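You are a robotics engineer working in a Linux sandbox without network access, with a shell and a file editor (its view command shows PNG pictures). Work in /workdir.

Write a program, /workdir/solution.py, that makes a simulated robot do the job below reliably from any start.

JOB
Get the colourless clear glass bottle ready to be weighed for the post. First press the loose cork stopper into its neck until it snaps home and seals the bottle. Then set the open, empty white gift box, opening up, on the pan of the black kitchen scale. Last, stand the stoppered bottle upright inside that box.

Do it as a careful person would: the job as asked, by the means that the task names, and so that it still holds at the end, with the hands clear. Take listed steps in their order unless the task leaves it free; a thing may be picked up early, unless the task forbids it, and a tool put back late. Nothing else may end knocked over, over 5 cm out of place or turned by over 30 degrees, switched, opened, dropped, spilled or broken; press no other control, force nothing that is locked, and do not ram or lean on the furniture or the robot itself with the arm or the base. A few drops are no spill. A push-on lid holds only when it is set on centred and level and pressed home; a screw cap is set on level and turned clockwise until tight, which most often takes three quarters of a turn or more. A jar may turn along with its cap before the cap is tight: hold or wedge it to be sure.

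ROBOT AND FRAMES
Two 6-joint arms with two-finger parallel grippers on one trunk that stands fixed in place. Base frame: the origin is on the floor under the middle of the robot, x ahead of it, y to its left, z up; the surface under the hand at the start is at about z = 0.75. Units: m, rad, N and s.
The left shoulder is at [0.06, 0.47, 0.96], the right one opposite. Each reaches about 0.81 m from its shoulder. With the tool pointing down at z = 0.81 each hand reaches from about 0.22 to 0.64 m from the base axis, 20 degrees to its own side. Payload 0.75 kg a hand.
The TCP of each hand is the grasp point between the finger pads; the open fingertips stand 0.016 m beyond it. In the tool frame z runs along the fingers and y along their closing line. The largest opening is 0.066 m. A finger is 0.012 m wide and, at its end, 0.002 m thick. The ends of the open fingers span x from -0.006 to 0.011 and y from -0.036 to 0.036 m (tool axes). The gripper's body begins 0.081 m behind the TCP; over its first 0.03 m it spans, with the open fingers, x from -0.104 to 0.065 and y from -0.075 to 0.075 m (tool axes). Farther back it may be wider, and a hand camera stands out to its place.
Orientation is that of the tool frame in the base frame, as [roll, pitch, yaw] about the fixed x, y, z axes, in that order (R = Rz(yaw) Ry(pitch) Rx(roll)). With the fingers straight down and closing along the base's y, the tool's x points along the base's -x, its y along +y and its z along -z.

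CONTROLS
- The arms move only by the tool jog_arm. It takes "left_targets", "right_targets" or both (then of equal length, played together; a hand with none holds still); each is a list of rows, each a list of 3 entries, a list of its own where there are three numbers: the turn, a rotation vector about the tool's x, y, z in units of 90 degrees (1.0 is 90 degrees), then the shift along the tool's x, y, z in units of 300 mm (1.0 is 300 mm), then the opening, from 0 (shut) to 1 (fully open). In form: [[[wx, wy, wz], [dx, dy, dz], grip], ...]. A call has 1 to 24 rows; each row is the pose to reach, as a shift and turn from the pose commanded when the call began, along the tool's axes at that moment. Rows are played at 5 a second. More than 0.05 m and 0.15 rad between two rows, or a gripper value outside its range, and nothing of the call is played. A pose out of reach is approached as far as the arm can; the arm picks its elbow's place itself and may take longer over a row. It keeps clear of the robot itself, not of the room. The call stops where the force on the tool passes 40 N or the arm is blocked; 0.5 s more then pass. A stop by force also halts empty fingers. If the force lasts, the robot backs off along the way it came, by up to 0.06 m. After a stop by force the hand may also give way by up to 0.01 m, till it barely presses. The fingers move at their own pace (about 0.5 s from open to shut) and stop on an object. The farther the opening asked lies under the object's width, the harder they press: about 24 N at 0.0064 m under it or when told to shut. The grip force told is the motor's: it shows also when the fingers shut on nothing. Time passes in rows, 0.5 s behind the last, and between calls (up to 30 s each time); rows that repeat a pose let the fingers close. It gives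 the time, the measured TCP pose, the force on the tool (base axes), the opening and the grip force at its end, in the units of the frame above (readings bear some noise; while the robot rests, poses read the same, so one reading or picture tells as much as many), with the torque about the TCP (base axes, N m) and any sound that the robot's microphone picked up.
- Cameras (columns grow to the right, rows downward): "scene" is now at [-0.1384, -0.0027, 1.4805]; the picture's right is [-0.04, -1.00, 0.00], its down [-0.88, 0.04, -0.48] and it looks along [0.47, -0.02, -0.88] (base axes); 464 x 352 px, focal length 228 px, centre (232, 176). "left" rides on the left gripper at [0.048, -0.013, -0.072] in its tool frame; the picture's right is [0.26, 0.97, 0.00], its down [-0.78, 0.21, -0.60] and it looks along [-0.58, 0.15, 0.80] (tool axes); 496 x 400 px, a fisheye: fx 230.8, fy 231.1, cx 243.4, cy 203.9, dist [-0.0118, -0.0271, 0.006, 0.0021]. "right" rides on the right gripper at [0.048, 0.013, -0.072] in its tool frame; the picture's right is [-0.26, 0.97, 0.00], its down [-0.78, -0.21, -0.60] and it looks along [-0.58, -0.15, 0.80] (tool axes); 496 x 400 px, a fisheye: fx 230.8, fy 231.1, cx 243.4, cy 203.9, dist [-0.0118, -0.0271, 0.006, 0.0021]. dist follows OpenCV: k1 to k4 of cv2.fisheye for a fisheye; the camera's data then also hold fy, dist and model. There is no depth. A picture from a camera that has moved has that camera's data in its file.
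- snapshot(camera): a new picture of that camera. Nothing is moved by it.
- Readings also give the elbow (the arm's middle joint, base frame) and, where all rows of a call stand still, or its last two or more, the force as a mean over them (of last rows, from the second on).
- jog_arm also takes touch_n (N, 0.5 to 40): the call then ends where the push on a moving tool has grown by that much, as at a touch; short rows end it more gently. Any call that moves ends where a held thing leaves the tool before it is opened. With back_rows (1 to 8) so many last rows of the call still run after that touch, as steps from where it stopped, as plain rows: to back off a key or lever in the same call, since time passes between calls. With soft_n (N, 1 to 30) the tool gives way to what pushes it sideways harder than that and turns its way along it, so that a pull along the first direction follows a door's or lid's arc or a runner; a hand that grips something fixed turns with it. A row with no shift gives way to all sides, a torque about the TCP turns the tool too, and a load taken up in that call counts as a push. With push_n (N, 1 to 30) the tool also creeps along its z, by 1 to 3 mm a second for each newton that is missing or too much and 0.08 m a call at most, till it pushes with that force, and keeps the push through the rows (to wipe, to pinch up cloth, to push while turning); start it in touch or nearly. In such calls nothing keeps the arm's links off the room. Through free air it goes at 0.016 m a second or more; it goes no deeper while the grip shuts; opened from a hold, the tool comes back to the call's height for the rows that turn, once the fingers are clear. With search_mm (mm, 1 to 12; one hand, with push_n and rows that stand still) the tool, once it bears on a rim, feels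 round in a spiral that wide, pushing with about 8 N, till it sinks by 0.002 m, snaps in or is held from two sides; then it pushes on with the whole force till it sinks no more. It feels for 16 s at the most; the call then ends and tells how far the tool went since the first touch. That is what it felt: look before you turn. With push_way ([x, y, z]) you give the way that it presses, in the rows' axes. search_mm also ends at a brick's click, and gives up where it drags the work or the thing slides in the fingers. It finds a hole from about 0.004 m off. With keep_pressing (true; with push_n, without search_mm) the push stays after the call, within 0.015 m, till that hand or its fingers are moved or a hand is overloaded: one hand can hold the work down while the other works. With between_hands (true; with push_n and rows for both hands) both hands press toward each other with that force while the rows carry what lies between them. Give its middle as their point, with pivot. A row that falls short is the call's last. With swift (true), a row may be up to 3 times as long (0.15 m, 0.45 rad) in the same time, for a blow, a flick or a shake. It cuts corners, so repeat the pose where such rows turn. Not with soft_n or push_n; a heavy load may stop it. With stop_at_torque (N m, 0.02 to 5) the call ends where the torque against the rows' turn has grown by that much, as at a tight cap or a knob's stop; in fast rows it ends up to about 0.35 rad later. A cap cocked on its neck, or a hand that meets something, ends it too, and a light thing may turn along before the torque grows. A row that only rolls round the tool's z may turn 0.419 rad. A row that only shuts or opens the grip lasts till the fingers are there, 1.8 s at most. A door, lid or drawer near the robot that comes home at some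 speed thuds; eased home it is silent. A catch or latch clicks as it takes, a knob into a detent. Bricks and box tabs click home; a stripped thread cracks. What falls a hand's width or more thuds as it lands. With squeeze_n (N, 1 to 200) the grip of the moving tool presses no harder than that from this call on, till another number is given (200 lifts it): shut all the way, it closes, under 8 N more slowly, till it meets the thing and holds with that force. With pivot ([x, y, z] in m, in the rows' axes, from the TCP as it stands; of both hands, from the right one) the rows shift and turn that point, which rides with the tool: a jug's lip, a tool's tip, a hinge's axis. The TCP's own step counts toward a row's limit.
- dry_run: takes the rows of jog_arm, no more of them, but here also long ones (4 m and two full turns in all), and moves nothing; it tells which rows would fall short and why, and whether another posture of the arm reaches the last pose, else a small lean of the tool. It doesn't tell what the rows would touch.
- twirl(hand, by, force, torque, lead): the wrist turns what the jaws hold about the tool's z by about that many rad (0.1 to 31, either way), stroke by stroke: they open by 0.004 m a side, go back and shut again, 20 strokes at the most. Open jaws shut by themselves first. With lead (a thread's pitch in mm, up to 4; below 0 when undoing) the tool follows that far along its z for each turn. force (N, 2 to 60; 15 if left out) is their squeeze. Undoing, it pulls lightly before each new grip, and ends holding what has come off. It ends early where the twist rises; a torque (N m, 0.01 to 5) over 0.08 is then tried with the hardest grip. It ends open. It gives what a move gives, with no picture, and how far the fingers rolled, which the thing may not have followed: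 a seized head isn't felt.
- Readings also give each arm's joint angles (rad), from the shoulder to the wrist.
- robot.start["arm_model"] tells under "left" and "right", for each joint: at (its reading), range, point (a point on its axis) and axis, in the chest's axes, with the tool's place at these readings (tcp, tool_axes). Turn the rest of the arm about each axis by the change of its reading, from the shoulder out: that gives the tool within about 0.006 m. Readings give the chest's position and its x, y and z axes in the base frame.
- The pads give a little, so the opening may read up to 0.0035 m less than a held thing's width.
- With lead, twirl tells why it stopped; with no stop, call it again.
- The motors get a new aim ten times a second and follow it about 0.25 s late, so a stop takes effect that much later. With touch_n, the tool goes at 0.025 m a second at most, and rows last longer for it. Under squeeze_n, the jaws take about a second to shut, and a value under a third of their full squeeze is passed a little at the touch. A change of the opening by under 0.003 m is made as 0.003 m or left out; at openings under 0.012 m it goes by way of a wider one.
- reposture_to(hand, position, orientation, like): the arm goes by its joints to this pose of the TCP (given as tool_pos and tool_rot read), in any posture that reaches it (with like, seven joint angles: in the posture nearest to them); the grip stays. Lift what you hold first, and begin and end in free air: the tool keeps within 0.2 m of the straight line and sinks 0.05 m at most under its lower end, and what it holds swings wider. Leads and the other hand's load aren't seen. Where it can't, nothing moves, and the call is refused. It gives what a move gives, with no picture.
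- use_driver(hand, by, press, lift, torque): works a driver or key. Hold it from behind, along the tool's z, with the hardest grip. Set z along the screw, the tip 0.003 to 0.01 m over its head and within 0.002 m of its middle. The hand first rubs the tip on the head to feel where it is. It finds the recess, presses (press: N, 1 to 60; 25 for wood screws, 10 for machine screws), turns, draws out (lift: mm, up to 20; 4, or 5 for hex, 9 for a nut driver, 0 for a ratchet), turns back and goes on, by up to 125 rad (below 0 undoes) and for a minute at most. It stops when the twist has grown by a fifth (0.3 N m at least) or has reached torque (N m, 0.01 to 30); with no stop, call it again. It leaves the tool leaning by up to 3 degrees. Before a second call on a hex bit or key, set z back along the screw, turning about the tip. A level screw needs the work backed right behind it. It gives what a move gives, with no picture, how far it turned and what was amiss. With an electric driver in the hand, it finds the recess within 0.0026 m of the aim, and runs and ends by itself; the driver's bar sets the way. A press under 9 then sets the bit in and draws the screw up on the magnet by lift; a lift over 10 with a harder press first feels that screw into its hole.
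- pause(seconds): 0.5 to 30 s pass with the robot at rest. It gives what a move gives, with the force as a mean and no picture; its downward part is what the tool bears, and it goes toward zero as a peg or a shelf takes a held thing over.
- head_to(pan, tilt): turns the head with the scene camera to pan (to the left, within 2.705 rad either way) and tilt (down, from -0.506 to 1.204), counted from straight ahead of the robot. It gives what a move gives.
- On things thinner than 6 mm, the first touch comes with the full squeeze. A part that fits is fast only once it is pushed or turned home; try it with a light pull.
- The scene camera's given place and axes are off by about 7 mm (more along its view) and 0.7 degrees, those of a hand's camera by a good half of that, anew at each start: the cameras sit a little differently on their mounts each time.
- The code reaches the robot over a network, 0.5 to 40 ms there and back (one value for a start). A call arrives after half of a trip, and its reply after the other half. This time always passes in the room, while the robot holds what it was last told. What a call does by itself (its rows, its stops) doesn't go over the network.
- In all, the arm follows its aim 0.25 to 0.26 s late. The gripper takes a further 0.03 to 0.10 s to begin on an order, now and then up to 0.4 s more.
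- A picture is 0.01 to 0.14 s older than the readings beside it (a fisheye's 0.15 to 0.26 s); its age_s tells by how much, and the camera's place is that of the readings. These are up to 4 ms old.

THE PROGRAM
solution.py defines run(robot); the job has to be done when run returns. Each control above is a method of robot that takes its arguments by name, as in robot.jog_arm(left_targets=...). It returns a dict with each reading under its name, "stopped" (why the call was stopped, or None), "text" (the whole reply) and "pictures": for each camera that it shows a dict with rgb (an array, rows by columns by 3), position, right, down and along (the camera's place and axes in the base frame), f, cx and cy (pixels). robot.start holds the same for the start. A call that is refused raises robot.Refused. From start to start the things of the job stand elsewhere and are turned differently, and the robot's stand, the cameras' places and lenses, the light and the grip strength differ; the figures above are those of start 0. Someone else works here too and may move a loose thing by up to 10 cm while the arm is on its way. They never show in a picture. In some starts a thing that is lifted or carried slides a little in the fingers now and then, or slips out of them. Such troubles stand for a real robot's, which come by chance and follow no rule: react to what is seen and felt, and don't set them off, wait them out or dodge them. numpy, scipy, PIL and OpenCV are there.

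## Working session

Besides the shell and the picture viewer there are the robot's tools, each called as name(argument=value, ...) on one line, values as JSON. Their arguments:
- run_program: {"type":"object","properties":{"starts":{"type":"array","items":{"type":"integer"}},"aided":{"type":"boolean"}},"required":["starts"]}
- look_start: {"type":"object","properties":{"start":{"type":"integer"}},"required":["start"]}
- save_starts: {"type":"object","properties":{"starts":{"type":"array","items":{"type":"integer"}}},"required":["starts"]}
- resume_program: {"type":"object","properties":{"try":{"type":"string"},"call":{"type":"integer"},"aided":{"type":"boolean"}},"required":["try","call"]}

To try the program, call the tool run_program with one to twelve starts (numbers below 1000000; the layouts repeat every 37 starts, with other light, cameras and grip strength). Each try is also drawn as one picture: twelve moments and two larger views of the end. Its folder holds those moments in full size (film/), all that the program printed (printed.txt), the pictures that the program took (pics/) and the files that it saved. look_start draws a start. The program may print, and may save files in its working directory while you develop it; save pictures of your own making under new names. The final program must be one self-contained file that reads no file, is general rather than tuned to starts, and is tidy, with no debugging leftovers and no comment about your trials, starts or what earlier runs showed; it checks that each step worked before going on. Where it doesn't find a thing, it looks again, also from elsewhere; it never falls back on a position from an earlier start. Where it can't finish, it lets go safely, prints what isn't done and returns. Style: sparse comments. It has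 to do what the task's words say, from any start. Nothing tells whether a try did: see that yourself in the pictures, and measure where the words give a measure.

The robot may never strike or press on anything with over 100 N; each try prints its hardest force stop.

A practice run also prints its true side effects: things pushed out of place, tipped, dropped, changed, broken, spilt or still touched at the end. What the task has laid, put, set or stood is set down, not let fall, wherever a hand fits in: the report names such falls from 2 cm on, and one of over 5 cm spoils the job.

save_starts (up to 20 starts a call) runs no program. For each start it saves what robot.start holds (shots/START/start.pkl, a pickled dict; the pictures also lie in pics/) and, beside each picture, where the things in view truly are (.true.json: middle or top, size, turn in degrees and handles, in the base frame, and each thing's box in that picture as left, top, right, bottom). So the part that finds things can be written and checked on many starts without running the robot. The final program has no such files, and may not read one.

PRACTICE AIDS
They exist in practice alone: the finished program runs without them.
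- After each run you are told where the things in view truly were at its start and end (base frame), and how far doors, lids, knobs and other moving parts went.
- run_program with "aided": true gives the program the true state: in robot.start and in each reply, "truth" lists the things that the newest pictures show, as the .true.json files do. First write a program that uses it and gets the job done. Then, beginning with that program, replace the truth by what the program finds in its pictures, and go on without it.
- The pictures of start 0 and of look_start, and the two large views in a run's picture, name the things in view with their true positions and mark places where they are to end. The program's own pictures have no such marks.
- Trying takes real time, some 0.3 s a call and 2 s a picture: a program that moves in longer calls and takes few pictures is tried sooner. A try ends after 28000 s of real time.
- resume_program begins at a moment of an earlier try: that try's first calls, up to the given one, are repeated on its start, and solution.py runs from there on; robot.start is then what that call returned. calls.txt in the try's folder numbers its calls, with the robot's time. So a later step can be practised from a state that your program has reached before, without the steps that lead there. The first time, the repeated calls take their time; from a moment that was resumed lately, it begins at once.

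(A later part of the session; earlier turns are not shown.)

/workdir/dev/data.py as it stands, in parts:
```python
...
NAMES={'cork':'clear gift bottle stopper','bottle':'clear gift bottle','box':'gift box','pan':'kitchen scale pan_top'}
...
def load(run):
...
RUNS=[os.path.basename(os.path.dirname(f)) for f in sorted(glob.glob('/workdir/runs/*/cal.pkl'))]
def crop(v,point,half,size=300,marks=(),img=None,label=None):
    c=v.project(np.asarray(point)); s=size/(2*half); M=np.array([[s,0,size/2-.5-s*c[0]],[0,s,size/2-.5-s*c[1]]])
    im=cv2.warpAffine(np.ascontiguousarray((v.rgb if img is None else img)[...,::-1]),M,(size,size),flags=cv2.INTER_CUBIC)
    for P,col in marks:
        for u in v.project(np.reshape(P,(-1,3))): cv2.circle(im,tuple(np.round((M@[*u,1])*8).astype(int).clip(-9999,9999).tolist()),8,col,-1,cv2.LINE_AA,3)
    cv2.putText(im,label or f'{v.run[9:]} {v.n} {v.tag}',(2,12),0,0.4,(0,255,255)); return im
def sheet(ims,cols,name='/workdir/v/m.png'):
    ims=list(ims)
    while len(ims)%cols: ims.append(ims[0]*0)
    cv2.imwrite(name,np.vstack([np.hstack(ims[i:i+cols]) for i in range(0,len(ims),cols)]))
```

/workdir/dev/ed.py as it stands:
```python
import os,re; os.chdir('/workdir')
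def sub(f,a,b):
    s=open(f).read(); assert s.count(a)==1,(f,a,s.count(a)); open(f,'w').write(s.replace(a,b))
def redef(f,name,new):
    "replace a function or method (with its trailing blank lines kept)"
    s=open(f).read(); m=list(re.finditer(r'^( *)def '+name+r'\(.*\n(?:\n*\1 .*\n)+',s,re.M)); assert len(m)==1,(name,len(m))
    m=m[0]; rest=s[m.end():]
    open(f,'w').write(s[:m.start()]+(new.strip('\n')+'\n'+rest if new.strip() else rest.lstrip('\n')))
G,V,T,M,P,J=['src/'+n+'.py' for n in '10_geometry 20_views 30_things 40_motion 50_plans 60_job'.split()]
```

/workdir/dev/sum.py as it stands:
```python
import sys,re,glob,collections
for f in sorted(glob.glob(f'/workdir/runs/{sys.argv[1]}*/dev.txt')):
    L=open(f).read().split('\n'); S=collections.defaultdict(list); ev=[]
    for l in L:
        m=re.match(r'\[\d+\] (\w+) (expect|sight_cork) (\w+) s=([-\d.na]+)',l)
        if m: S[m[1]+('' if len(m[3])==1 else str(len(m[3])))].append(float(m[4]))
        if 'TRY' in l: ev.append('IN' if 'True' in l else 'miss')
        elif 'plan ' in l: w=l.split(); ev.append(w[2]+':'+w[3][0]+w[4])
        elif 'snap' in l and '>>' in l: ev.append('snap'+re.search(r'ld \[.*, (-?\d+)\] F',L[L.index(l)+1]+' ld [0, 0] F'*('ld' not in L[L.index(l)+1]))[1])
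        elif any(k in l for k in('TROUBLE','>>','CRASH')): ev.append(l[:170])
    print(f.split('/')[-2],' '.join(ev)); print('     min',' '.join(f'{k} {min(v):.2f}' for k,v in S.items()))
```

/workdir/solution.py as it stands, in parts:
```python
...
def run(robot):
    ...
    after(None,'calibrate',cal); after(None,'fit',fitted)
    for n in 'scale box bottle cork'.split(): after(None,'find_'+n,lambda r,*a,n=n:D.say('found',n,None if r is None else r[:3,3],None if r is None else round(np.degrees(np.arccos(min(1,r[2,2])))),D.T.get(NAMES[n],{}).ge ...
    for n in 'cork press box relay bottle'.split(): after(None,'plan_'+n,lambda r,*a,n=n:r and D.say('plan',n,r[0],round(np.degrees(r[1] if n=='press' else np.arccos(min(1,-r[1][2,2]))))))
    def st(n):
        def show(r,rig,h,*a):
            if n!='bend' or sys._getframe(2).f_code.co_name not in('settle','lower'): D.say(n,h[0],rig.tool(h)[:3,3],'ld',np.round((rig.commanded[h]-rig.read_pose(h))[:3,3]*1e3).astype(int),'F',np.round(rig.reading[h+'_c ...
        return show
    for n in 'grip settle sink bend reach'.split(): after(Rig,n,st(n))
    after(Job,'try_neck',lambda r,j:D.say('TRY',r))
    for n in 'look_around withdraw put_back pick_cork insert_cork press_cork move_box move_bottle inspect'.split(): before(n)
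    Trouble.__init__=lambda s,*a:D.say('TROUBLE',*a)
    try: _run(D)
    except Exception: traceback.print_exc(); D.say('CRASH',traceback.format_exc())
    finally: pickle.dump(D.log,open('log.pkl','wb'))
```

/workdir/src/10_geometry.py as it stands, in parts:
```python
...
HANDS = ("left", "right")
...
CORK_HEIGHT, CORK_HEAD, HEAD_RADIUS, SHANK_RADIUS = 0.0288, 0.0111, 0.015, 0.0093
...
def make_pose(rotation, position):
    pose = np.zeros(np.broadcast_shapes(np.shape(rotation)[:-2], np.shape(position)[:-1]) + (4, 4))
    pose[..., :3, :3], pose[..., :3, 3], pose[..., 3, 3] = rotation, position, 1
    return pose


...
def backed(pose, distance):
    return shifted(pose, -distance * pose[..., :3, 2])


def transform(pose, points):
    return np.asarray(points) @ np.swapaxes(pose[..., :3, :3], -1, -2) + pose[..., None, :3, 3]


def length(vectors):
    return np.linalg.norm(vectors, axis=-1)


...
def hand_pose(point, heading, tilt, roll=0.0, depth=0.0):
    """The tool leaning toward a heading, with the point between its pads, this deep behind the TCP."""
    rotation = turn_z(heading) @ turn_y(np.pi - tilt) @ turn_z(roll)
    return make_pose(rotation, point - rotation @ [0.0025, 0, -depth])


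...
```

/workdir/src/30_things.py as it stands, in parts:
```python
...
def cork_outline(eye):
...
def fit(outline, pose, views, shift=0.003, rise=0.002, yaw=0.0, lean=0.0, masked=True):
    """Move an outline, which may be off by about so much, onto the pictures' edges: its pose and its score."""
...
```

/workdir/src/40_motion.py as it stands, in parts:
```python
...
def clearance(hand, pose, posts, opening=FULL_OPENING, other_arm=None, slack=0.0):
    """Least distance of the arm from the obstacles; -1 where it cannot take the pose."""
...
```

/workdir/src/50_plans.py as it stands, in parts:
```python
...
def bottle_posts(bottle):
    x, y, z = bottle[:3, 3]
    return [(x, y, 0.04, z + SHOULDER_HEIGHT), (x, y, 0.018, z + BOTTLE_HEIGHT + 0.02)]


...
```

run_program(starts=[0,6,10,19,25,36], aided=true)

```text
start 0: the program ran to its end; ended at 148 s after 104 calls; force stops 0; side effects: clear bottle is still touched; clear bottle/cap is still touched; picture: runs/010_start0/film.png
truly, at the start (base frame, m): clear gift bottle middle [0.271, 0.09, 0.888], turned 35.0 degrees; gift box middle [0.415, 0.035, 0.776], turned 92.0 degrees; kitchen scale pan top [0.318, -0.13, 0.768], turned -90.0 degrees; gift box top [0.415, 0.035, 0.754], turned 92.0 degrees; clear gift bottle stopper middle [0.27, 0.17, 0.764], turned -90.0 degrees; kitchen scale middle [0.3, -0.13, 0.759], turned -90.0 degrees; kitchen scale tare button middle [0.214, -0.185, 0.769], slid to -0.0 (shut 0.0, open 0.002); dial middle [0.56, 0.205, 0.798], turned to 0.0 degrees (shut 0.0, open 355.0); kitchen timer middle [0.56, 0.205, 0.767], turned -80.0 degrees
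truly, at the end (base frame, m): clear gift bottle middle [0.271, 0.089, 0.889], turned 35.0 degrees; gift box middle [0.415, 0.035, 0.776], turned 92.0 degrees; kitchen scale pan top [0.318, -0.13, 0.768], turned -90.0 degrees; gift box top [0.415, 0.035, 0.754], turned 92.0 degrees; clear gift bottle stopper middle [0.272, 0.089, 1.033], turned -41.0 degrees; kitchen scale middle [0.3, -0.13, 0.759], turned -90.0 degrees; kitchen scale tare button middle [0.214, -0.185, 0.769], slid to -0.0 (shut 0.0, open 0.002); silver rhinestone strip middle [0.502, -0.37, 0.751], its own corners [[0.396, -0.333, 0.751], [0.392, -0.348, 0.751], [0.611, -0.399, 0.751], [0.615, -0.384, 0.751]], 100% lying open; dial middle [0.56, 0.205, 0.798], turned to 0.0 degrees (shut 0.0, open 355.0); paint dish middle [0.57, 0.07, 0.767], turned -90.0 degrees; kitchen timer middle [0.56, 0.205, 0.767], turned -80.0 degrees; gold bottle middle [0.648, -0.272, 0.782], turned -90.0 degrees
truly, parts that move: kitchen scale tare button slides from 0 (shut) to 2 (open) mm: -0 at the start, -0 to -0 on the way, -0 at the end; dial turns from 0 (shut) to 355 (open) degrees: 0 at the start, 0 to 0 on the way, 0 at the end
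Traceback (most recent call last):
  File "solution.py", line 1290, in run
    try: _run(D)
         ~~~~^^^
  File "solution.py", line 1236, in run
    job.work()
    ~~~~~~~~^^
  File "solution.py", line 1220, in work
    self.next_step()()
    ~~~~~~~~~~~~~~~~^^
  File "solution.py", line 1271, in g
    D.say('==',name,round(D.log[-1][2].get('clock',0))); return f(*a,**k)
                                                                ~^^^^^^^^
  File "solution.py", line 1117, in insert_cork
    if any(self.try_neck(farther) for farther in (0.0, 0.0, 0.0012, -0.0012)):
       ~~~^^^^^^^^^^^^^^^^^^^^^^^^^^^^^^^^^^^^^^^^^^^^^^^^^^^^^^^^^^^^^^^^^^^
  File "solution.py", line 1117, in <genexpr>
    if any(self.try_neck(farther) for farther in (0.0, 0.0, 0.0012, -0.0012)):
           ~~~~~~~~~~~~~^^^^^^^^^
  File "solution.py", line 1265, in g
    r=f(*a,**k); show(r,*a); return r
                 ~~~~^^^^^^
TypeError: run.<locals>.<lambda>() takes 2 positional arguments but 3 were given

start 6: the program ran to its end; ended at 324 s after 203 calls; force stops 0; side effects: clear bottle/cap is still touched; picture: runs/010_start6/film.png
truly, at the start (base frame, m): clear gift bottle middle [0.393, 0.171, 0.888], turned -45.0 degrees; gift box middle [0.434, 0.033, 0.776], turned -17.0 degrees; kitchen scale pan top [0.368, -0.13, 0.768], turned -90.0 degrees; gift box top [0.434, 0.033, 0.754], turned -17.0 degrees; clear gift bottle stopper middle [0.32, 0.17, 0.764], turned -90.0 degrees
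truly, at the end (base frame, m): clear gift bottle middle [0.393, 0.171, 0.889], turned -45.0 degrees; gift box middle [0.434, 0.033, 0.776], turned -17.0 degrees; kitchen scale pan top [0.368, -0.13, 0.768], turned -90.0 degrees; gift box top [0.434, 0.033, 0.754], turned -17.0 degrees; clear gift bottle stopper middle [0.393, 0.171, 1.034], turned -162.0 degrees; dial middle [0.61, 0.205, 0.798], turned to 0.0 degrees (shut 0.0, open 355.0); kitchen timer middle [0.61, 0.205, 0.767], turned -80.0 degrees; paint dish middle [0.62, 0.07, 0.767], turned -90.0 degrees; sponge middle [0.6, 0.35, 0.766]; silver rhinestone strip middle [0.552, -0.37, 0.751], its own corners [[0.446, -0.333, 0.751], [0.442, -0.348, 0.751], [0.661, -0.399, 0.751], [0.665, -0.384, 0.751]], 100% lying open; kitchen scale middle [0.35, -0.13, 0.759], turned -90.0 degrees; kitchen scale tare button middle [0.264, -0.185, 0.769], slid to -0.0 (shut 0.0, open 0.002); art brush middle [0.705, 0.27, 0.755], turned -82.0 degrees; gold paint lid middle [0.75, 0.05, 0.817], turned -102.0 degrees
truly, parts that move: dial turns from 0 (shut) to 355 (open) degrees: 0 at the start, 0 to 0 on the way, 0 at the end; kitchen scale tare button slides from 0 (shut) to 2 (open) mm: -0 at the start, -0 to -0 on the way, -0 at the end
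Looking again: neither hand can get at the cork.
Looking again: neither hand can get at the cork.
Traceback (most recent call last):
  File "solution.py", line 1290, in run
    try: _run(D)
         ~~~~^^^
  File "solution.py", line 1236, in run
    job.work()
    ~~~~~~~~^^
  File "solution.py", line 1220, in work
    self.next_step()()
    ~~~~~~~~~~~~~~~~^^
  File "solution.py", line 1271, in g
    D.say('==',name,round(D.log[-1][2].get('clock',0))); return f(*a,**k)
                                                                ~^^^^^^^^
  File "solution.py", line 1117, in insert_cork
    if any(self.try_neck(farther) for farther in (0.0, 0.0, 0.0012, -0.0012)):
       ~~~^^^^^^^^^^^^^^^^^^^^^^^^^^^^^^^^^^^^^^^^^^^^^^^^^^^^^^^^^^^^^^^^^^^
  File "solution.py", line 1117, in <genexpr>
    if any(self.try_neck(farther) for farther in (0.0, 0.0, 0.0012, -0.0012)):
           ~~~~~~~~~~~~~^^^^^^^^^
  File "solution.py", line 1265, in g
    r=f(*a,**k); show(r,*a); return r
                 ~~~~^^^^^^
TypeError: run.<locals>.<lambda>() takes 2 positional arguments but 3 were given

start 10: the program ran to its end; ended at 142 s after 102 calls; force stops 0; side effects: clear bottle/cap is still touched; picture: runs/010_start10/film.png
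truly, at the start (base frame, m): clear gift bottle middle [0.388, 0.091, 0.888], turned 170.0 degrees; gift box middle [0.505, 0.087, 0.776], turned 8.0 degrees; kitchen scale pan top [0.368, -0.13, 0.768], turned -90.0 degrees; gift box top [0.505, 0.087, 0.754], turned 8.0 degrees; clear gift bottle stopper middle [0.32, 0.17, 0.764], turned -90.0 degrees
truly, at the end (base frame, m): clear gift bottle middle [0.386, 0.093, 0.888], turned 172.0 degrees; gift box middle [0.505, 0.087, 0.776], turned 8.0 degrees; kitchen scale pan top [0.368, -0.13, 0.768], turned -90.0 degrees; clear gift bottle stopper middle [0.386, 0.092, 1.045], turned -39.0 degrees; dial middle [0.61, 0.205, 0.798], turned to 0.0 degrees (shut 0.0, open 355.0); kitchen scale middle [0.35, -0.13, 0.759], turned -90.0 degrees; paint dish middle [0.62, 0.07, 0.767], turned -90.0 degrees; kitchen timer middle [0.61, 0.205, 0.767], turned -80.0 degrees; silver rhinestone strip middle [0.552, -0.37, 0.751], its own corners [[0.446, -0.333, 0.751], [0.442, -0.348, 0.751], [0.661, -0.399, 0.751], [0.665, -0.384, 0.751]], 100% lying open; kitchen scale tare button middle [0.264, -0.185, 0.769], slid to -0.0 (shut 0.0, open 0.002); gold paint lid middle [0.75, 0.05, 0.817], turned -102.0 degrees; sponge middle [0.6, 0.35, 0.766]
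truly, parts that move: dial turns from 0 (shut) to 355 (open) degrees: 0 at the start, 0 to 0 on the way, 0 at the end; kitchen scale tare button slides from 0 (shut) to 2 (open) mm: -0 at the start, -0 to -0 on the way, -0 at the end
Traceback (most recent call last):
  File "solution.py", line 1290, in run
    try: _run(D)
         ~~~~^^^
  File "solution.py", line 1236, in run
    job.work()
    ~~~~~~~~^^
  File "solution.py", line 1220, in work
    self.next_step()()
    ~~~~~~~~~~~~~~~~^^
  File "solution.py", line 1271, in g
    D.say('==',name,round(D.log[-1][2].get('clock',0))); return f(*a,**k)
                                                                ~^^^^^^^^
  File "solution.py", line 1117, in insert_cork
    if any(self.try_neck(farther) for farther in (0.0, 0.0, 0.0012, -0.0012)):
       ~~~^^^^^^^^^^^^^^^^^^^^^^^^^^^^^^^^^^^^^^^^^^^^^^^^^^^^^^^^^^^^^^^^^^^
  File "solution.py", line 1117, in <genexpr>
    if any(self.try_neck(farther) for farther in (0.0, 0.0, 0.0012, -0.0012)):
           ~~~~~~~~~~~~~^^^^^^^^^
  File "solution.py", line 1265, in g
    r=f(*a,**k); show(r,*a); return r
                 ~~~~^^^^^^
TypeError: run.<locals>.<lambda>() takes 2 positional arguments but 3 were given

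start 19: the program ran to its end; ended at 144 s after 104 calls; force stops 0; side effects: clear bottle/cap is still touched; picture: runs/010_start19/film.png
truly, at the start (base frame, m): clear gift bottle middle [0.346, 0.084, 0.888], turned 38.0 degrees; gift box middle [0.53, 0.161, 0.776], turned -113.0 degrees; kitchen scale pan top [0.418, -0.08, 0.768], turned -90.0 degrees; gift box top [0.53, 0.161, 0.754], turned -113.0 degrees; kitchen scale tare button middle [0.314, -0.135, 0.769], slid to -0.0 (shut 0.0, open 0.002); clear gift bottle stopper middle [0.37, 0.22, 0.764], turned -90.0 degrees; kitchen scale middle [0.4, -0.08, 0.759], turned -90.0 degrees
truly, at the end (base frame, m): clear gift bottle middle [0.346, 0.084, 0.889], turned 38.0 degrees; gift box middle [0.53, 0.161, 0.776], turned -113.0 degrees; kitchen scale pan top [0.418, -0.08, 0.768], turned -90.0 degrees; gift box top [0.53, 0.161, 0.754], turned -113.0 degrees; clear gift bottle stopper middle [0.341, 0.083, 1.047], turned -100.0 degrees; kitchen scale middle [0.4, -0.08, 0.759], turned -90.0 degrees; kitchen scale tare button middle [0.314, -0.135, 0.769], slid to -0.0 (shut 0.0, open 0.002); silver rhinestone strip middle [0.602, -0.32, 0.751], its own corners [[0.496, -0.284, 0.751], [0.492, -0.298, 0.751], [0.711, -0.349, 0.751], [0.715, -0.334, 0.751]], 100% lying open; paint dish middle [0.67, 0.12, 0.767], turned -90.0 degrees; dial middle [0.66, 0.255, 0.798], turned to 0.0 degrees (shut 0.0, open 355.0)
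truly, parts that move: kitchen scale tare button slides from 0 (shut) to 2 (open) mm: -0 at the start, -0 to -0 on the way, -0 at the end; dial turns from 0 (shut) to 355 (open) degrees: 0 at the start, 0 to 0 on the way, 0 at the end
Traceback (most recent call last):
  File "solution.py", line 1290, in run
    try: _run(D)
         ~~~~^^^
  File "solution.py", line 1236, in run
    job.work()
    ~~~~~~~~^^
  File "solution.py", line 1220, in work
    self.next_step()()
    ~~~~~~~~~~~~~~~~^^
  File "solution.py", line 1271, in g
    D.say('==',name,round(D.log[-1][2].get('clock',0))); return f(*a,**k)
                                                                ~^^^^^^^^
  File "solution.py", line 1117, in insert_cork
    if any(self.try_neck(farther) for farther in (0.0, 0.0, 0.0012, -0.0012)):
       ~~~^^^^^^^^^^^^^^^^^^^^^^^^^^^^^^^^^^^^^^^^^^^^^^^^^^^^^^^^^^^^^^^^^^^
  File "solution.py", line 1117, in <genexpr>
    if any(self.try_neck(farther) for farther in (0.0, 0.0, 0.0012, -0.0012)):
           ~~~~~~~~~~~~~^^^^^^^^^
  File "solution.py", line 1265, in g
    r=f(*a,**k); show(r,*a); return r
                 ~~~~^^^^^^
TypeError: run.<locals>.<lambda>() takes 2 positional arguments but 3 were given

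start 25: the program ran to its end; ended at 248 s after 176 calls; force stops 0; side effects: clear bottle is still touched; clear bottle/cap is still touched; picture: runs/010_start25/film.png
truly, at the start (base frame, m): clear gift bottle middle [0.242, 0.15, 0.888], turned 172.0 degrees; gift box middle [0.472, 0.177, 0.776], turned 148.0 degrees; kitchen scale pan top [0.368, -0.08, 0.768], turned -90.0 degrees; gift box top [0.472, 0.177, 0.754], turned 148.0 degrees; clear gift bottle stopper middle [0.32, 0.22, 0.764], turned -90.0 degrees; sponge middle [0.6, 0.4, 0.766]; dial middle [0.61, 0.255, 0.798], turned to 0.0 degrees (shut 0.0, open 355.0)
truly, at the end (base frame, m): clear gift bottle middle [0.241, 0.152, 0.889], turned 170.0 degrees; gift box middle [0.472, 0.177, 0.776], turned 148.0 degrees; kitchen scale pan top [0.368, -0.08, 0.768], turned -90.0 degrees; gift box top [0.472, 0.177, 0.754], turned 148.0 degrees; clear gift bottle stopper middle [0.242, 0.15, 1.031], turned -50.0 degrees; kitchen scale middle [0.35, -0.08, 0.759], turned -90.0 degrees; kitchen scale tare button middle [0.264, -0.135, 0.769], slid to -0.0 (shut 0.0, open 0.002); silver rhinestone strip middle [0.552, -0.32, 0.751], its own corners [[0.446, -0.283, 0.751], [0.442, -0.298, 0.751], [0.661, -0.349, 0.751], [0.665, -0.334, 0.751]], 100% lying open
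truly, parts that move: dial turns from 0 (shut) to 355 (open) degrees: 0 at the start, 0 to 0 on the way, 0 at the end; kitchen scale tare button slides from 0 (shut) to 2 (open) mm: -0 at the start, -0 to -0 on the way, -0 at the end
Looking again: the cork is not seen in the fingers.
Traceback (most recent call last):
  File "solution.py", line 1290, in run
    try: _run(D)
         ~~~~^^^
  File "solution.py", line 1236, in run
    job.work()
    ~~~~~~~~^^
  File "solution.py", line 1220, in work
    self.next_step()()
    ~~~~~~~~~~~~~~~~^^
  File "solution.py", line 1271, in g
    D.say('==',name,round(D.log[-1][2].get('clock',0))); return f(*a,**k)
                                                                ~^^^^^^^^
  File "solution.py", line 1117, in insert_cork
    if any(self.try_neck(farther) for farther in (0.0, 0.0, 0.0012, -0.0012)):
       ~~~^^^^^^^^^^^^^^^^^^^^^^^^^^^^^^^^^^^^^^^^^^^^^^^^^^^^^^^^^^^^^^^^^^^
  File "solution.py", line 1117, in <genexpr>
    if any(self.try_neck(farther) for farther in (0.0, 0.0, 0.0012, -0.0012)):
           ~~~~~~~~~~~~~^^^^^^^^^
  File "solution.py", line 1265, in g
    r=f(*a,**k); show(r,*a); return r
                 ~~~~^^^^^^
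TypeError: run.<locals>.<lambda>() takes 2 positional arguments but 3 were given

start 36: the program ran to its end; ended at 144 s after 100 calls; force stops 0; side effects: clear bottle/cap is still touched; picture: runs/010_start36/film.png
truly, at the start (base frame, m): clear gift bottle middle [0.442, 0.07, 0.888], turned 89.0 degrees; gift box middle [0.52, -0.04, 0.776], turned -90.0 degrees; kitchen scale pan top [0.418, -0.18, 0.768], turned -90.0 degrees; gift box top [0.52, -0.04, 0.754], turned -90.0 degrees; kitchen scale tare button middle [0.314, -0.235, 0.769], slid to -0.0 (shut 0.0, open 0.002); clear gift bottle stopper middle [0.37, 0.12, 0.764], turned -90.0 degrees; kitchen scale middle [0.4, -0.18, 0.759], turned -90.0 degrees
truly, at the end (base frame, m): clear gift bottle middle [0.442, 0.069, 0.889], turned 89.0 degrees; gift box middle [0.52, -0.04, 0.776], turned -90.0 degrees; kitchen scale pan top [0.418, -0.18, 0.768], turned -90.0 degrees; gift box top [0.52, -0.04, 0.754], turned -90.0 degrees; clear gift bottle stopper middle [0.443, 0.069, 1.033], turned -128.0 degrees; dial middle [0.66, 0.155, 0.798], turned to 0.0 degrees (shut 0.0, open 355.0); kitchen timer middle [0.66, 0.155, 0.767], turned -80.0 degrees; paint dish middle [0.67, 0.02, 0.767], turned -90.0 degrees; kitchen scale middle [0.4, -0.18, 0.759], turned -90.0 degrees; kitchen scale tare button middle [0.314, -0.235, 0.769], slid to -0.0 (shut 0.0, open 0.002); sponge middle [0.65, 0.3, 0.766]; gold paint lid middle [0.8, 0.0, 0.817], turned -102.0 degrees; silver rhinestone strip middle [0.602, -0.42, 0.751], its own corners [[0.496, -0.383, 0.751], [0.492, -0.398, 0.751], [0.711, -0.449, 0.751], [0.715, -0.434, 0.751]], 100% lying open
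truly, parts that move: kitchen scale tare button slides from 0 (shut) to 2 (open) mm: -0 at the start, -0 to -0 on the way, -0 at the end; dial turns from 0 (shut) to 355 (open) degrees: 0 at the start, 0 to 0 on the way, 0 at the end
Traceback (most recent call last):
  File "solution.py", line 1290, in run
    try: _run(D)
         ~~~~^^^
  File "solution.py", line 1236, in run
    job.work()
    ~~~~~~~~^^
  File "solution.py", line 1220, in work
    self.next_step()()
    ~~~~~~~~~~~~~~~~^^
  File "solution.py", line 1271, in g
    D.say('==',name,round(D.log[-1][2].get('clock',0))); return f(*a,**k)
                                                                ~^^^^^^^^
  File "solution.py", line 1117, in insert_cork
    if any(self.try_neck(farther) for farther in (0.0, 0.0, 0.0012, -0.0012)):
       ~~~^^^^^^^^^^^^^^^^^^^^^^^^^^^^^^^^^^^^^^^^^^^^^^^^^^^^^^^^^^^^^^^^^^^
  File "solution.py", line 1117, in <genexpr>
    if any(self.try_neck(farther) for farther in (0.0, 0.0, 0.0012, -0.0012)):
           ~~~~~~~~~~~~~^^^^^^^^^
  File "solution.py", line 1265, in g
    r=f(*a,**k); show(r,*a); return r
                 ~~~~^^^^^^
TypeError: run.<locals>.<lambda>() takes 2 positional arguments but 3 were given
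```

```bash
cd /workdir && sed -i "s/lambda r,j:D.say('TRY',r)/lambda r,*a:D.say('TRY',r)/" dev/wrap.py; python3 dev/sum.py 010; for s in 19 25; do awk '/== insert_cork/{p=1} p' runs/010_start$s/dev.txt | grep -v "neck expect" | cut -c1-135 | head -16; echo; done
```

```text
010_start0 cork:l45 [104] CRASH Traceback (most recent call last):
     min cork 0.44 bottle2 0.66 neck 0.77 collar 0.78
010_start10 cork:l35 [102] CRASH Traceback (most recent call last):
     min cork 0.66 bottle2 0.77 neck 0.73 collar 1.04
010_start19 cork:l15 [104] CRASH Traceback (most recent call last):
     min cork 0.92 bottle2 0.60 neck 0.73 collar 1.12
010_start25 cork:l35 [101] TROUBLE the cork is not seen in the fingers [176] CRASH Traceback (most recent call last):
     min cork 0.39 bottle2 0.65 neck 0.73 collar 0.95
010_start36 cork:l40 [100] CRASH Traceback (most recent call last):
     min cork 0.25 bottle2 0.70 neck 0.88 collar 1.03
010_start6 [51] TROUBLE neither hand can get at the cork [99] TROUBLE neither hand can get at the cork cork:l40 [203] CRASH Traceback (most recent call last):
     min cork 0.58 bottle2 0.75 neck 0.87 collar 0.95
[77] == insert_cork 0
[80] neck follow l s=0.74 [0.3474, 0.0826, 0.7493] d [-0.1, 0.5, 0.3] 0 [0.346, 0.084, 0.888] 0
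[83] neck follow ll s=0.77 [0.3475, 0.0823, 0.7492] d [0.5, -0.0, -0.5] 0 [0.346, 0.084, 0.888] 0
[86] neck follow lll s=0.77 [0.3472, 0.0826, 0.7495] d [-0.5, -0.1, 1.5] 0 [0.346, 0.084, 0.888] 0
[86] cork sight_cork l s=1.00 [0.3515, 0.0818, 1.0682] d [4.8, -1.1, -1.4] 7 [0.349, 0.081, 1.083] 7
[86] cork sight_cork l s=1.03 [0.3516, 0.0817, 1.0682] d [0.0, -0.1, -0.0] 0 [0.349, 0.081, 1.083] 7
[89] neck follow llll s=0.76 [0.347, 0.083, 0.7495] d [-0.5, 0.3, 1.6] 0 [0.346, 0.084, 0.888] 0
[89] cork sight_cork l s=0.97 [0.3477, 0.0827, 1.0494] d [-0.9, -0.0, -0.1] 0 [0.345, 0.082, 1.065] 7
[89] cork sight_cork l s=0.97 [0.3477, 0.0828, 1.0493] d [-0.9, 0.0, -0.2] 0 [0.345, 0.082, 1.065] 7
[89] neck sight_neck l s=0.91 [0.3473, 0.0829, 0.7485] d [0.3, -0.1, -1.1] 0 [0.346, 0.084, 0.888] 0
[97] settle l [0.3416, 0.0847, 1.0619] ld [0, -3, -5] F [1, 0, 6] 0.0283 
[100] sink l [0.3413, 0.0836, 1.0582] ld [1, -3, -9] F [-7, 8, 4] 0.0283 0.0036
[102] cork sight_cork l s=0.92 [0.3457, 0.0821, 1.027] d [0.3, -0.3, 0.0] 0 [0.343, 0.082, 1.042] 7
[102] cork sight_cork l s=0.92 [0.3457, 0.082, 1.027] d [0.4, -0.4, 0.0] 0 [0.343, 0.082, 1.042] 7
[102] collar expect l s=1.12 [0.3453, 0.0844, 0.754] d [-1.6, 1.1, 4.7] 0 [0.346, 0.084, 0.888] 0
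[104] CRASH Traceback (most recent call last):

[78] == insert_cork 0
[81] neck follow l s=0.75 [0.2411, 0.1517, 0.7487] d [0.0, -0.3, -0.3] 0 [0.242, 0.15, 0.888] 0
[84] neck follow ll s=0.79 [0.2411, 0.1505, 0.7477] d [0.2, -0.1, -0.4] 0 [0.242, 0.15, 0.888] 0
[87] neck follow lll s=0.80 [0.2411, 0.1506, 0.7477] d [-0.2, 0.2, 0.5] 0 [0.242, 0.15, 0.888] 0
[87] cork sight_cork l s=0.85 [0.2401, 0.1501, 1.0677] d [1.2, -1.6, 0.2] 2 [0.241, 0.149, 1.083] 1
[87] cork sight_cork l s=0.81 [0.2395, 0.1508, 1.0679] d [0.6, -0.9, 0.5] 0 [0.241, 0.149, 1.083] 1
[90] neck follow llll s=0.77 [0.2409, 0.1507, 0.7478] d [0.7, -0.6, -1.0] 0 [0.242, 0.15, 0.888] 0
[90] cork sight_cork l s=0.87 [0.2426, 0.1489, 1.0525] d [0.6, -0.9, -0.1] 2 [0.244, 0.148, 1.068] 1
[90] cork sight_cork l s=0.82 [0.2417, 0.1501, 1.053] d [-0.3, 0.3, 0.4] 0 [0.244, 0.148, 1.068] 1
[90] neck sight_neck l s=0.74 [0.2404, 0.1511, 0.7486] d [-0.5, 0.4, 0.8] 0 [0.242, 0.15, 0.888] 0
[94] settle l [0.239, 0.1537, 1.0584] ld [0, 0, -4] F [1, -1, 8] 0.0282 
[99] sink l [0.2403, 0.1516, 1.0475] ld [0, -1, -7] F [-6, 6, 3] 0.0282 0.0109
[101] cork sight_cork l s=0.42 [0.2416, 0.1494, 1.0168] d [0.6, -1.1, -0.7] 2 [0.243, 0.148, 1.032] 2
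[101] cork sight_cork l s=0.39 [0.2406, 0.1505, 1.0172] d [-0.4, -0.1, -0.3] 0 [0.243, 0.148, 1.032] 2
[101] TROUBLE the cork is not seen in the fingers
[101] == withdraw 0
```

```bash
cd /workdir && cat > dev/t3.py <<'E'
exec(open('dev/data.py').read())
ims=[]
for r in [r for r in RUNS if r.startswith('010')]:
    V={v.n:v for v in load(r)}; E={}
    for l in open(f'runs/{r}/dev.txt'):
        m=re.match(r'\[(\d+)\] cork sight_cork l s=(\S+) (\[.*?\])',l)
        if m and int(m[1]) not in E: E[int(m[1])]=(m[2],eval(m[3]))
    for n,(s,p) in list(E.items())[:3:2]:
        v=V[n]; P,s=fit(cork_outline,make_pose(np.eye(3),p),[v],lean=.1,masked=False)
        img=(255*(v.rgb/255)**.6).astype(np.uint8)
        ims.append(crop(v,P[:3,3]+.008*Z,75,300,[(transform(P,cork_outline((np.linalg.inv(P)@v.pose)[:3,3])[0]),(0,0,255))],img,f'{r[9:]} {n} {s:.2f}'))
sheet(ims,4)
E
python3 dev/t3.py
```

```text
(no output)
```

View /workdir/v/m.png

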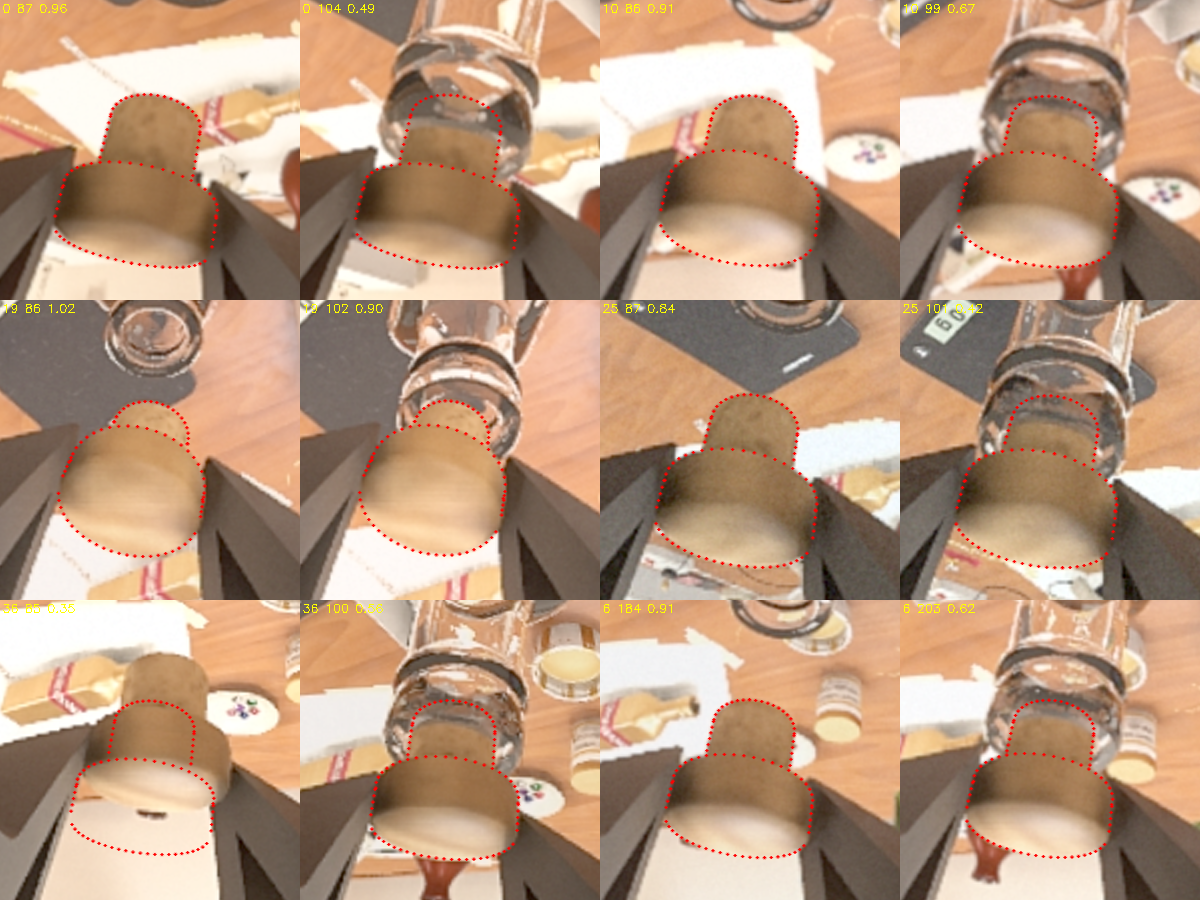

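```bash
cd /workdir && cat > dev/slides.py <<'E'
exec(open('dev/data.py').read())
for r in [r for r in RUNS if r.startswith(sys.argv[1])]:
    L=pickle.load(open(f'runs/{r}/log.pkl','rb')); last={}
    for i,(n,k,o) in enumerate(L):
        for h in HANDS:
            if h+'_targets' not in k: continue
            if k[h+'_targets'][-1][2]>0: last.pop(h,0); continue
            P=make_pose(Rotation.from_euler('xyz',o[h+'_tool_rot']).as_matrix(),o[h+'_tool_pos']); T={t['name']:t for t in o.get('truth',[]) if 'centre' in t}
            w=o[h+'_gripper_width']; t=T.get(NAMES['box'] if (last[h][3] if h in last else w)<.01 else NAMES['cork'])
            if not t: continue
            p=transform(np.linalg.inv(P),t['centre'])[0]*1e3
            if h not in last: last[h]=p,i,o['clock'],w
            elif length(p-last[h][0])>3:
                print(r,i,'+%.0fs'%(o['clock']-last[h][2]),t['name'][-7:],'tool',p-last[h][0],'world',P[:3,:3]@(p-last[h][0]),'z',t['centre'][2],'tilt',t['tilt'],'w',w,o['stopped']); last[h]=(p,*last[h][1:])
E
python3 dev/slides.py 0; grep -h sight_cork runs/010_start36/dev.txt | cut -c1-130; grep -h -A8 "grip l.*0.028" runs/010_start19/dev.txt | cut -c1-130 | head -3;  grep -h -B4 "grip l.*0.028" runs/010_start19/dev.txt | cut -c1-130 | head -5
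```

```text
005_start12 59 +3s stopper tool [ 1.4  2.7 -0.3] world [ 1.5  2.6 -0.3] z 0.86 tilt 0 w 0.0284 None
005_start12 63 +11s stopper tool [-0.7  4.5 -1.2] world [4.  2.3 1.2] z 1.095 tilt 1 w 0.0284 None
005_start12 108 +37s stopper tool [ 0.1 -0.6 -3.2] world [-1.1  0.7  3. ] z 1.038 tilt 26 w 0.0281 None
005_start12 111 +39s stopper tool [-0.1  1.6 -2.6] world [0.9 1.7 2.4] z 1.038 tilt 32 w 0.0269 None
005_start21 62 +11s stopper tool [-0.2 -3.1  0.7] world [-1.9 -2.4 -0.6] z 1.093 tilt 71 w 0.0289 None
006_start12 50 +8s stopper tool [6.9 2.1 1. ] world [ 2.   3.4 -6.1] z 1.08 tilt 1 w 0.0281 None
006_start12 52 +11s stopper tool [-9.   4.2 -0.6] world [6.7 2.2 7. ] z 1.092 tilt 1 w 0.0281 None
006_start12 54 +14s stopper tool [ 6.8 -0.4  0.6] world [-2.7  2.9 -5.6] z 1.08 tilt 1 w 0.0281 None
006_start2 50 +8s stopper tool [ 4.1 -7.4 -2.1] world [-7.2  4.9  0.7] z 1.088 tilt 1 w 0.0284 None
006_start2 52 +11s stopper tool [-5.2  8.1  3.6] world [ 8.8  5.  -1.8] z 1.088 tilt 1 w 0.0284 None
006_start2 54 +14s stopper tool [ 4.5 -3.  -2.5] world [-5.2  2.6  1.1] z 1.072 tilt 1 w 0.0284 None
008_start1 51 +3s stopper tool [-3.3  1.9  0.5] world [ 2.  -2.9  1.6] z 0.841 tilt 4 w 0.0282 None
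008_start1 53 +10s stopper tool [-7.5 -0.7  1.5] world [ 0.2 -7.1  3. ] z 1.087 tilt 2 w 0.0282 None
008_start1 56 +15s stopper tool [ 4.9 -6.5 -3.3] world [-7.2 -5.1  0.1] z 1.088 tilt 2 w 0.0282 None
008_start1 58 +18s stopper tool [-5.   1.1  0.5] world [ 3.9 -2.5  2.2] z 1.079 tilt 2 w 0.0282 None
008_start1 172 +11s stopper tool [-2.8  1.6 -2.7] world [-1.6  0.1  3.9] z 1.123 tilt 1 w 0.0296 None
008_start33 127 +7s ift box tool [-2.9  2.2  1.3] world [ 3.8 -0.6  0.5] z 0.837 tilt 2 w 0.0025 None
008_start33 165 +10s stopper tool [-1.7  4.8 -3.8] world [-5.  -0.6  3.9] z 1.138 tilt 2 w 0.0291 None
008_start35 52 +11s stopper tool [-2.3  1.9  1.6] world [ 3.2  0.5 -0.7] z 1.086 tilt 1 w 0.0284 None
008_start35 135 +10s ift box tool [2.  2.2 2.3] world [ 1.9  0.7 -3.2] z 0.799 tilt 1 w 0.0025 None
008_start35 165 +6s stopper tool [ 0.3  3.1 -0.6] world [-3.1  0.4 -0. ] z 1.129 tilt 1 w 0.0302 None
008_start35 169 +11s stopper tool [-0.7 -1.4  4.1] world [ 3.5  0.7 -2.5] z 1.126 tilt 1 w 0.0302 None
008_start8 50 +7s stopper tool [-0.6  6.2  1.2] world [ 6.3 -1.2 -0.4] z 1.086 tilt 0 w 0.0282 None
008_start8 52 +11s stopper tool [-3.8 -4.7 -5.1] world [-1.7 -4.3  6.3] z 1.092 tilt 1 w 0.0282 None
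008_start8 54 +14s stopper tool [1.4 2.3 2.6] world [ 2.1  0.9 -2.9] z 1.076 tilt 1 w 0.0282 None
008_start8 146 +8s ift box tool [ 3.4 -1.1  7.1] world [-1.3 -0.1 -7.9] z 0.813 tilt 4 w 0.0026 None
008_start8 183 +2s ift box tool [ 0.  -0.3  5.6] world [ 0.3 -0.9 -5.5] z 0.812 tilt 1 w 0.0026 None
008_start8 190 +7s ift box tool [ 1.6 -0.2  5. ] world [-0.8  0.1 -5.2] z 0.779 tilt 3 w 0.0026 None
008_start8 198 +12s ift box tool [-0.8 -0.3 -2.9] world [ 0.2 -0.3  3. ] z 0.776 tilt 0 w 0.0029 None
008_start8 222 +2s ift box tool [-3.3  1.5  5.1] world [ 1.   6.1 -1. ] z 0.796 tilt 1 w 0.0026 None
008_start8 257 +5s stopper tool [ 0.8  2.3 -1.8] world [-2.9 -0.6  0.3] z 1.131 tilt 1 w 0.0294 None
009_start3 78 +10s stopper tool [-1.   3.   1.7] world [ 2.9 -1.7 -1.3] z 1.09 tilt 1 w 0.0281 None
009_start3 81 +14s stopper tool [-1.4 -2.3 -2.1] world [-0.3 -2.3  2.5] z 1.093 tilt 1 w 0.0281 None
009_start3 159 +6s ift box tool [1.1 2.  2.4] world [ 1.7 -1.5 -2.4] z 0.816 tilt 1 w 0.0026 None
009_start3 161 +11s ift box tool [3.4 0.7 2.5] world [ 0.8 -0.1 -4.2] z 0.833 tilt 3 w 0.0026 None
009_start3 260 +6s stopper tool [8.5 1.1 2.1] world [-3.2  2.6 -7.8] z 1.113 tilt 1 w 0.0294 None
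009_start3 262 +10s stopper tool [0.8 1.5 2.6] world [ 1.9 -0.4 -2.4] z 1.115 tilt 1 w 0.0291 None
010_start0 82 +14s stopper tool [2.6 3.7 5.5] world [ 4.6  1.6 -5.2] z 1.094 tilt 10 w 0.0283 None
010_start0 85 +17s stopper tool [ 1.2 -3.  -2.5] world [-3.9  0.9  0.8] z 1.087 tilt 1 w 0.0283 None
010_start10 78 +9s stopper tool [ 4.  -2.1  0.9] world [-2.2  1.3 -3.9] z 1.087 tilt 19 w 0.0284 None
010_start10 81 +13s stopper tool [-0.7  5.8  1.8] world [ 3.8  4.8 -0.5] z 1.093 tilt 20 w 0.0284 None
010_start10 84 +16s stopper tool [ 1.7 -2.6 -1.1] world [-3.4 -0.1 -0.2] z 1.087 tilt 0 w 0.0284 None
010_start19 78 +9s stopper tool [4.9 2.9 4.7] world [ 3.  -0.8 -6.7] z 1.08 tilt 39 w 0.0283 None
010_start19 81 +14s stopper tool [-6.4 -7.6 -7.7] world [-4.8 -6.4  9.6] z 1.086 tilt 39 w 0.0283 None
010_start19 84 +18s stopper tool [-2.7  9.   5.1] world [ 9.5  1.9 -4.5] z 1.083 tilt 8 w 0.0283 None
010_start25 79 +8s stopper tool [4.  1.5 1.9] world [ 1.5  0.6 -4.3] z 1.091 tilt 20 w 0.0282 None
010_start25 82 +14s stopper tool [-6.3  1.  -2. ] world [2.4 0.1 6.3] z 1.089 tilt 20 w 0.0282 None
010_start25 85 +17s stopper tool [3.2 1.7 0.9] world [ 0.4  2.7 -2.6] z 1.083 tilt 1 w 0.0282 None
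010_start25 110 +41s stopper tool [-3.2 -1.1 -0.9] world [ 3.1 -0.8  1.3] z 1.124 tilt 24 w 0.0282 None
010_start25 113 +48s stopper tool [ 3.2 -0.5  1.8] world [ 3.1  1.  -1.7] z 1.144 tilt 49 w 0.0282 None
010_start25 151 +111s stopper tool [ 3.4 -0.5 -0.3] world [-0.4  2.3 -2.6] z 1.087 tilt 21 w 0.0282 None
010_start25 154 +117s stopper tool [-6.9  0.5 -1. ] world [ 3.2 -1.   6.1] z 1.088 tilt 22 w 0.0282 None
010_start25 157 +120s stopper tool [3.4 2.2 0.7] world [ 0.7  3.1 -2.5] z 1.082 tilt 2 w 0.0282 None
010_start36 77 +11s stopper tool [12.9 -9.7 -1.7] world [-11.2   6.4  -9.8] z 1.085 tilt 14 w 0.0284 None
010_start36 80 +15s stopper tool [-2.2  8.3  5.4] world [ 7.8  6.3 -1.5] z 1.091 tilt 15 w 0.0284 None
010_start36 83 +18s stopper tool [ 6.1 -4.   1.1] world [-5.5  0.  -4.9] z 1.079 tilt 3 w 0.0283 None
010_start6 175 +12s stopper tool [8.7 5.6 6. ] world [  4.4   2.3 -10.9] z 1.109 tilt 6 w 0.0283 None
010_start6 176 +13s stopper tool [ 0.5 -3.6  0.5] world [-3.4 -1.2 -0.6] z 1.091 tilt 14 w 0.0283 None
010_start6 179 +18s stopper tool [-9.4 -1.2 -5. ] world [ 1.5 -1.  10.5] z 1.091 tilt 14 w 0.0283 None
010_start6 182 +21s stopper tool [4.5 4.3 2.8] world [ 1.5  4.1 -5.2] z 1.085 tilt 1 w 0.0283 None
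[85] cork sight_cork l s=0.25 [0.4406, 0.0667, 1.0731] d [4.8, -6.3, 1.8] 3 [0.442, 0.068, 1.08] 3
[85] cork sight_cork l s=0.64 [0.4373, 0.0698, 1.0648] d [1.6, -3.2, -6.5] 0 [0.442, 0.068, 1.08] 3
[88] cork sight_cork l s=0.92 [0.4373, 0.071, 1.0551] d [-0.0, -0.6, -0.0] 3 [0.442, 0.07, 1.07] 3
[88] cork sight_cork l s=0.71 [0.4378, 0.0714, 1.0549] d [0.4, -0.1, -0.2] 0 [0.442, 0.07, 1.07] 3
[100] cork sight_cork l s=0.56 [0.437, 0.0702, 1.0174] d [-1.0, 0.0, 0.4] 3 [0.443, 0.069, 1.033] 3
[100] cork sight_cork l s=0.48 [0.4382, 0.0708, 1.0171] d [0.1, 0.7, 0.2] 0 [0.443, 0.069, 1.033] 3
[70] grip l [0.3725, 0.2185, 0.7794] ld [-3, 1, -5] F [0, -1, 6] 0.0283 
[74] reach l [0.3596, 0.2287, 0.863] ld [-1, 1, 5] F [12, -8, -5] 0.0283 
[77] bottle expect sr s=0.63 [0.3457, 0.0844, 0.7506] d [-1.4, 3.1, 0.2] 0 [0.346, 0.084, 0.888] 0
[64] cork follow lll s=1.04 [0.3723, 0.2186, 0.7497] d [0.0, 0.0, 0.0] 0 [0.37, 0.22, 0.764] 0
[67] settle l [0.3735, 0.2186, 0.7798] ld [-4, 1, -5] F [-3, 4, 4] 0.066 
[69] cork expect l s=1.12 [0.3725, 0.2188, 0.7497] d [0.1, 0.2, -0.1] 0 [0.37, 0.22, 0.764] 0
[69] cork follow llll s=1.05 [0.3724, 0.2187, 0.7497] d [-0.1, -0.1, 0.0] 0 [0.37, 0.22, 0.764] 0
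[70] grip l [0.3725, 0.2185, 0.7794] ld [-3, 1, -5] F [0, -1, 6] 0.0283 
```

```bash
cd /workdir; python3 - <<'E'
exec(open('dev/data.py').read())
B=make_pose(np.eye(3),[.393,.171,.75]); C=make_pose(np.eye(3),[.32,.17,.75]); X=make_pose(np.eye(3),[.434,.033,.75])
H=np.arange(-60,61,10); print('   ',H)
for t in range(25,65,5):
    g=C@hand_pose((CORK_HEIGHT-CORK_HEAD/2)*Z,np.radians(H),np.radians(t)+0*H,depth=-.006)
    print(t,*[np.round(np.min([clearance(h,backed(g,b),p) for b in bs],0)*1e3).clip(-99,99).astype(int) for h,p,bs in(('left',bottle_posts(B),(0,)),('left',[],(0,.04,.08)),('right',bottle_posts(B),(0,.04,.08)))])
E
```

```text
    [-60 -50 -40 -30 -20 -10   0  10  20  30  40  50  60]
25 [-99 -99 -99 -22 -24 -26 -26 -26 -24 -22 -19 -16 -12] [-99 -99 -99  45  40  38  39  42  48  51  49  48  50] [-99 -99 -99 -99 -99 -99 -99 -99 -99 -99 -99 -99 -99]
30 [-99 -99 -99 -13 -14 -14 -15 -14 -14 -13 -12 -10  -8] [-99 -99 -99  36  31  29  29  33  39  42  41  42  44] [-99 -99 -99 -99 -99 -99 -99 -99 -99 -99 -99 -99 -99]
35 [ -3 -99  -3  -3  -3  -3  -3  -3  -3  -3  -3  -3  -3] [-99 -99 -99  23  18  16  17  19  24  32  33  35  39] [-99 -99 -99 -99 -99 -99 -99 -99 -99 -99 -99 -99  -3]
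40 [-99 -99 -99   8   8   9   9   9   8   8   7   3  -2] [-99 -99 -99  10   4   2   2   4  10  20  22  26  33] [-99 -99 -99 -99 -99 -99 -99 -99 -99 -99 -99   3  -2]
45 [-99 -99 -99 -99  12  11  11  11  12  14   8   3  -2] [-99 -99 -99 -99 -11 -13 -13 -11  -3   7  10  16  24] [-99 -99 -99 -99 -99 -99 -99 -99 -99 -99   8   3  -2]
50 [-99 -99 -99 -99 -99  -2  -2  -2  -2  -1   5   3  -2] [-99 -99 -99 -99 -99 -25 -25 -20 -11  -5  -1   6  16] [-99 -99 -99 -99 -99 -99 -99 -99 -99 -99  -1   3 -99]
55 [-99 -99 -99 -99 -99 -99 -17 -17 -17 -16 -11   1  -2] [-99 -99 -99 -99 -99 -99 -30 -26 -18 -17 -12  -3   7] [-99 -99 -99 -99 -99 -99 -99 -99 -99 -99 -12  -3 -99]
60 [-99 -99 -99 -99 -99 -99 -99 -32 -32 -32 -28 -14  -2] [-99 -99 -99 -99 -99 -99 -99 -32 -32 -32 -28 -18  -6] [-99 -99 -99 -99 -99 -99 -99 -99 -99 -99 -28 -18  -6]
```

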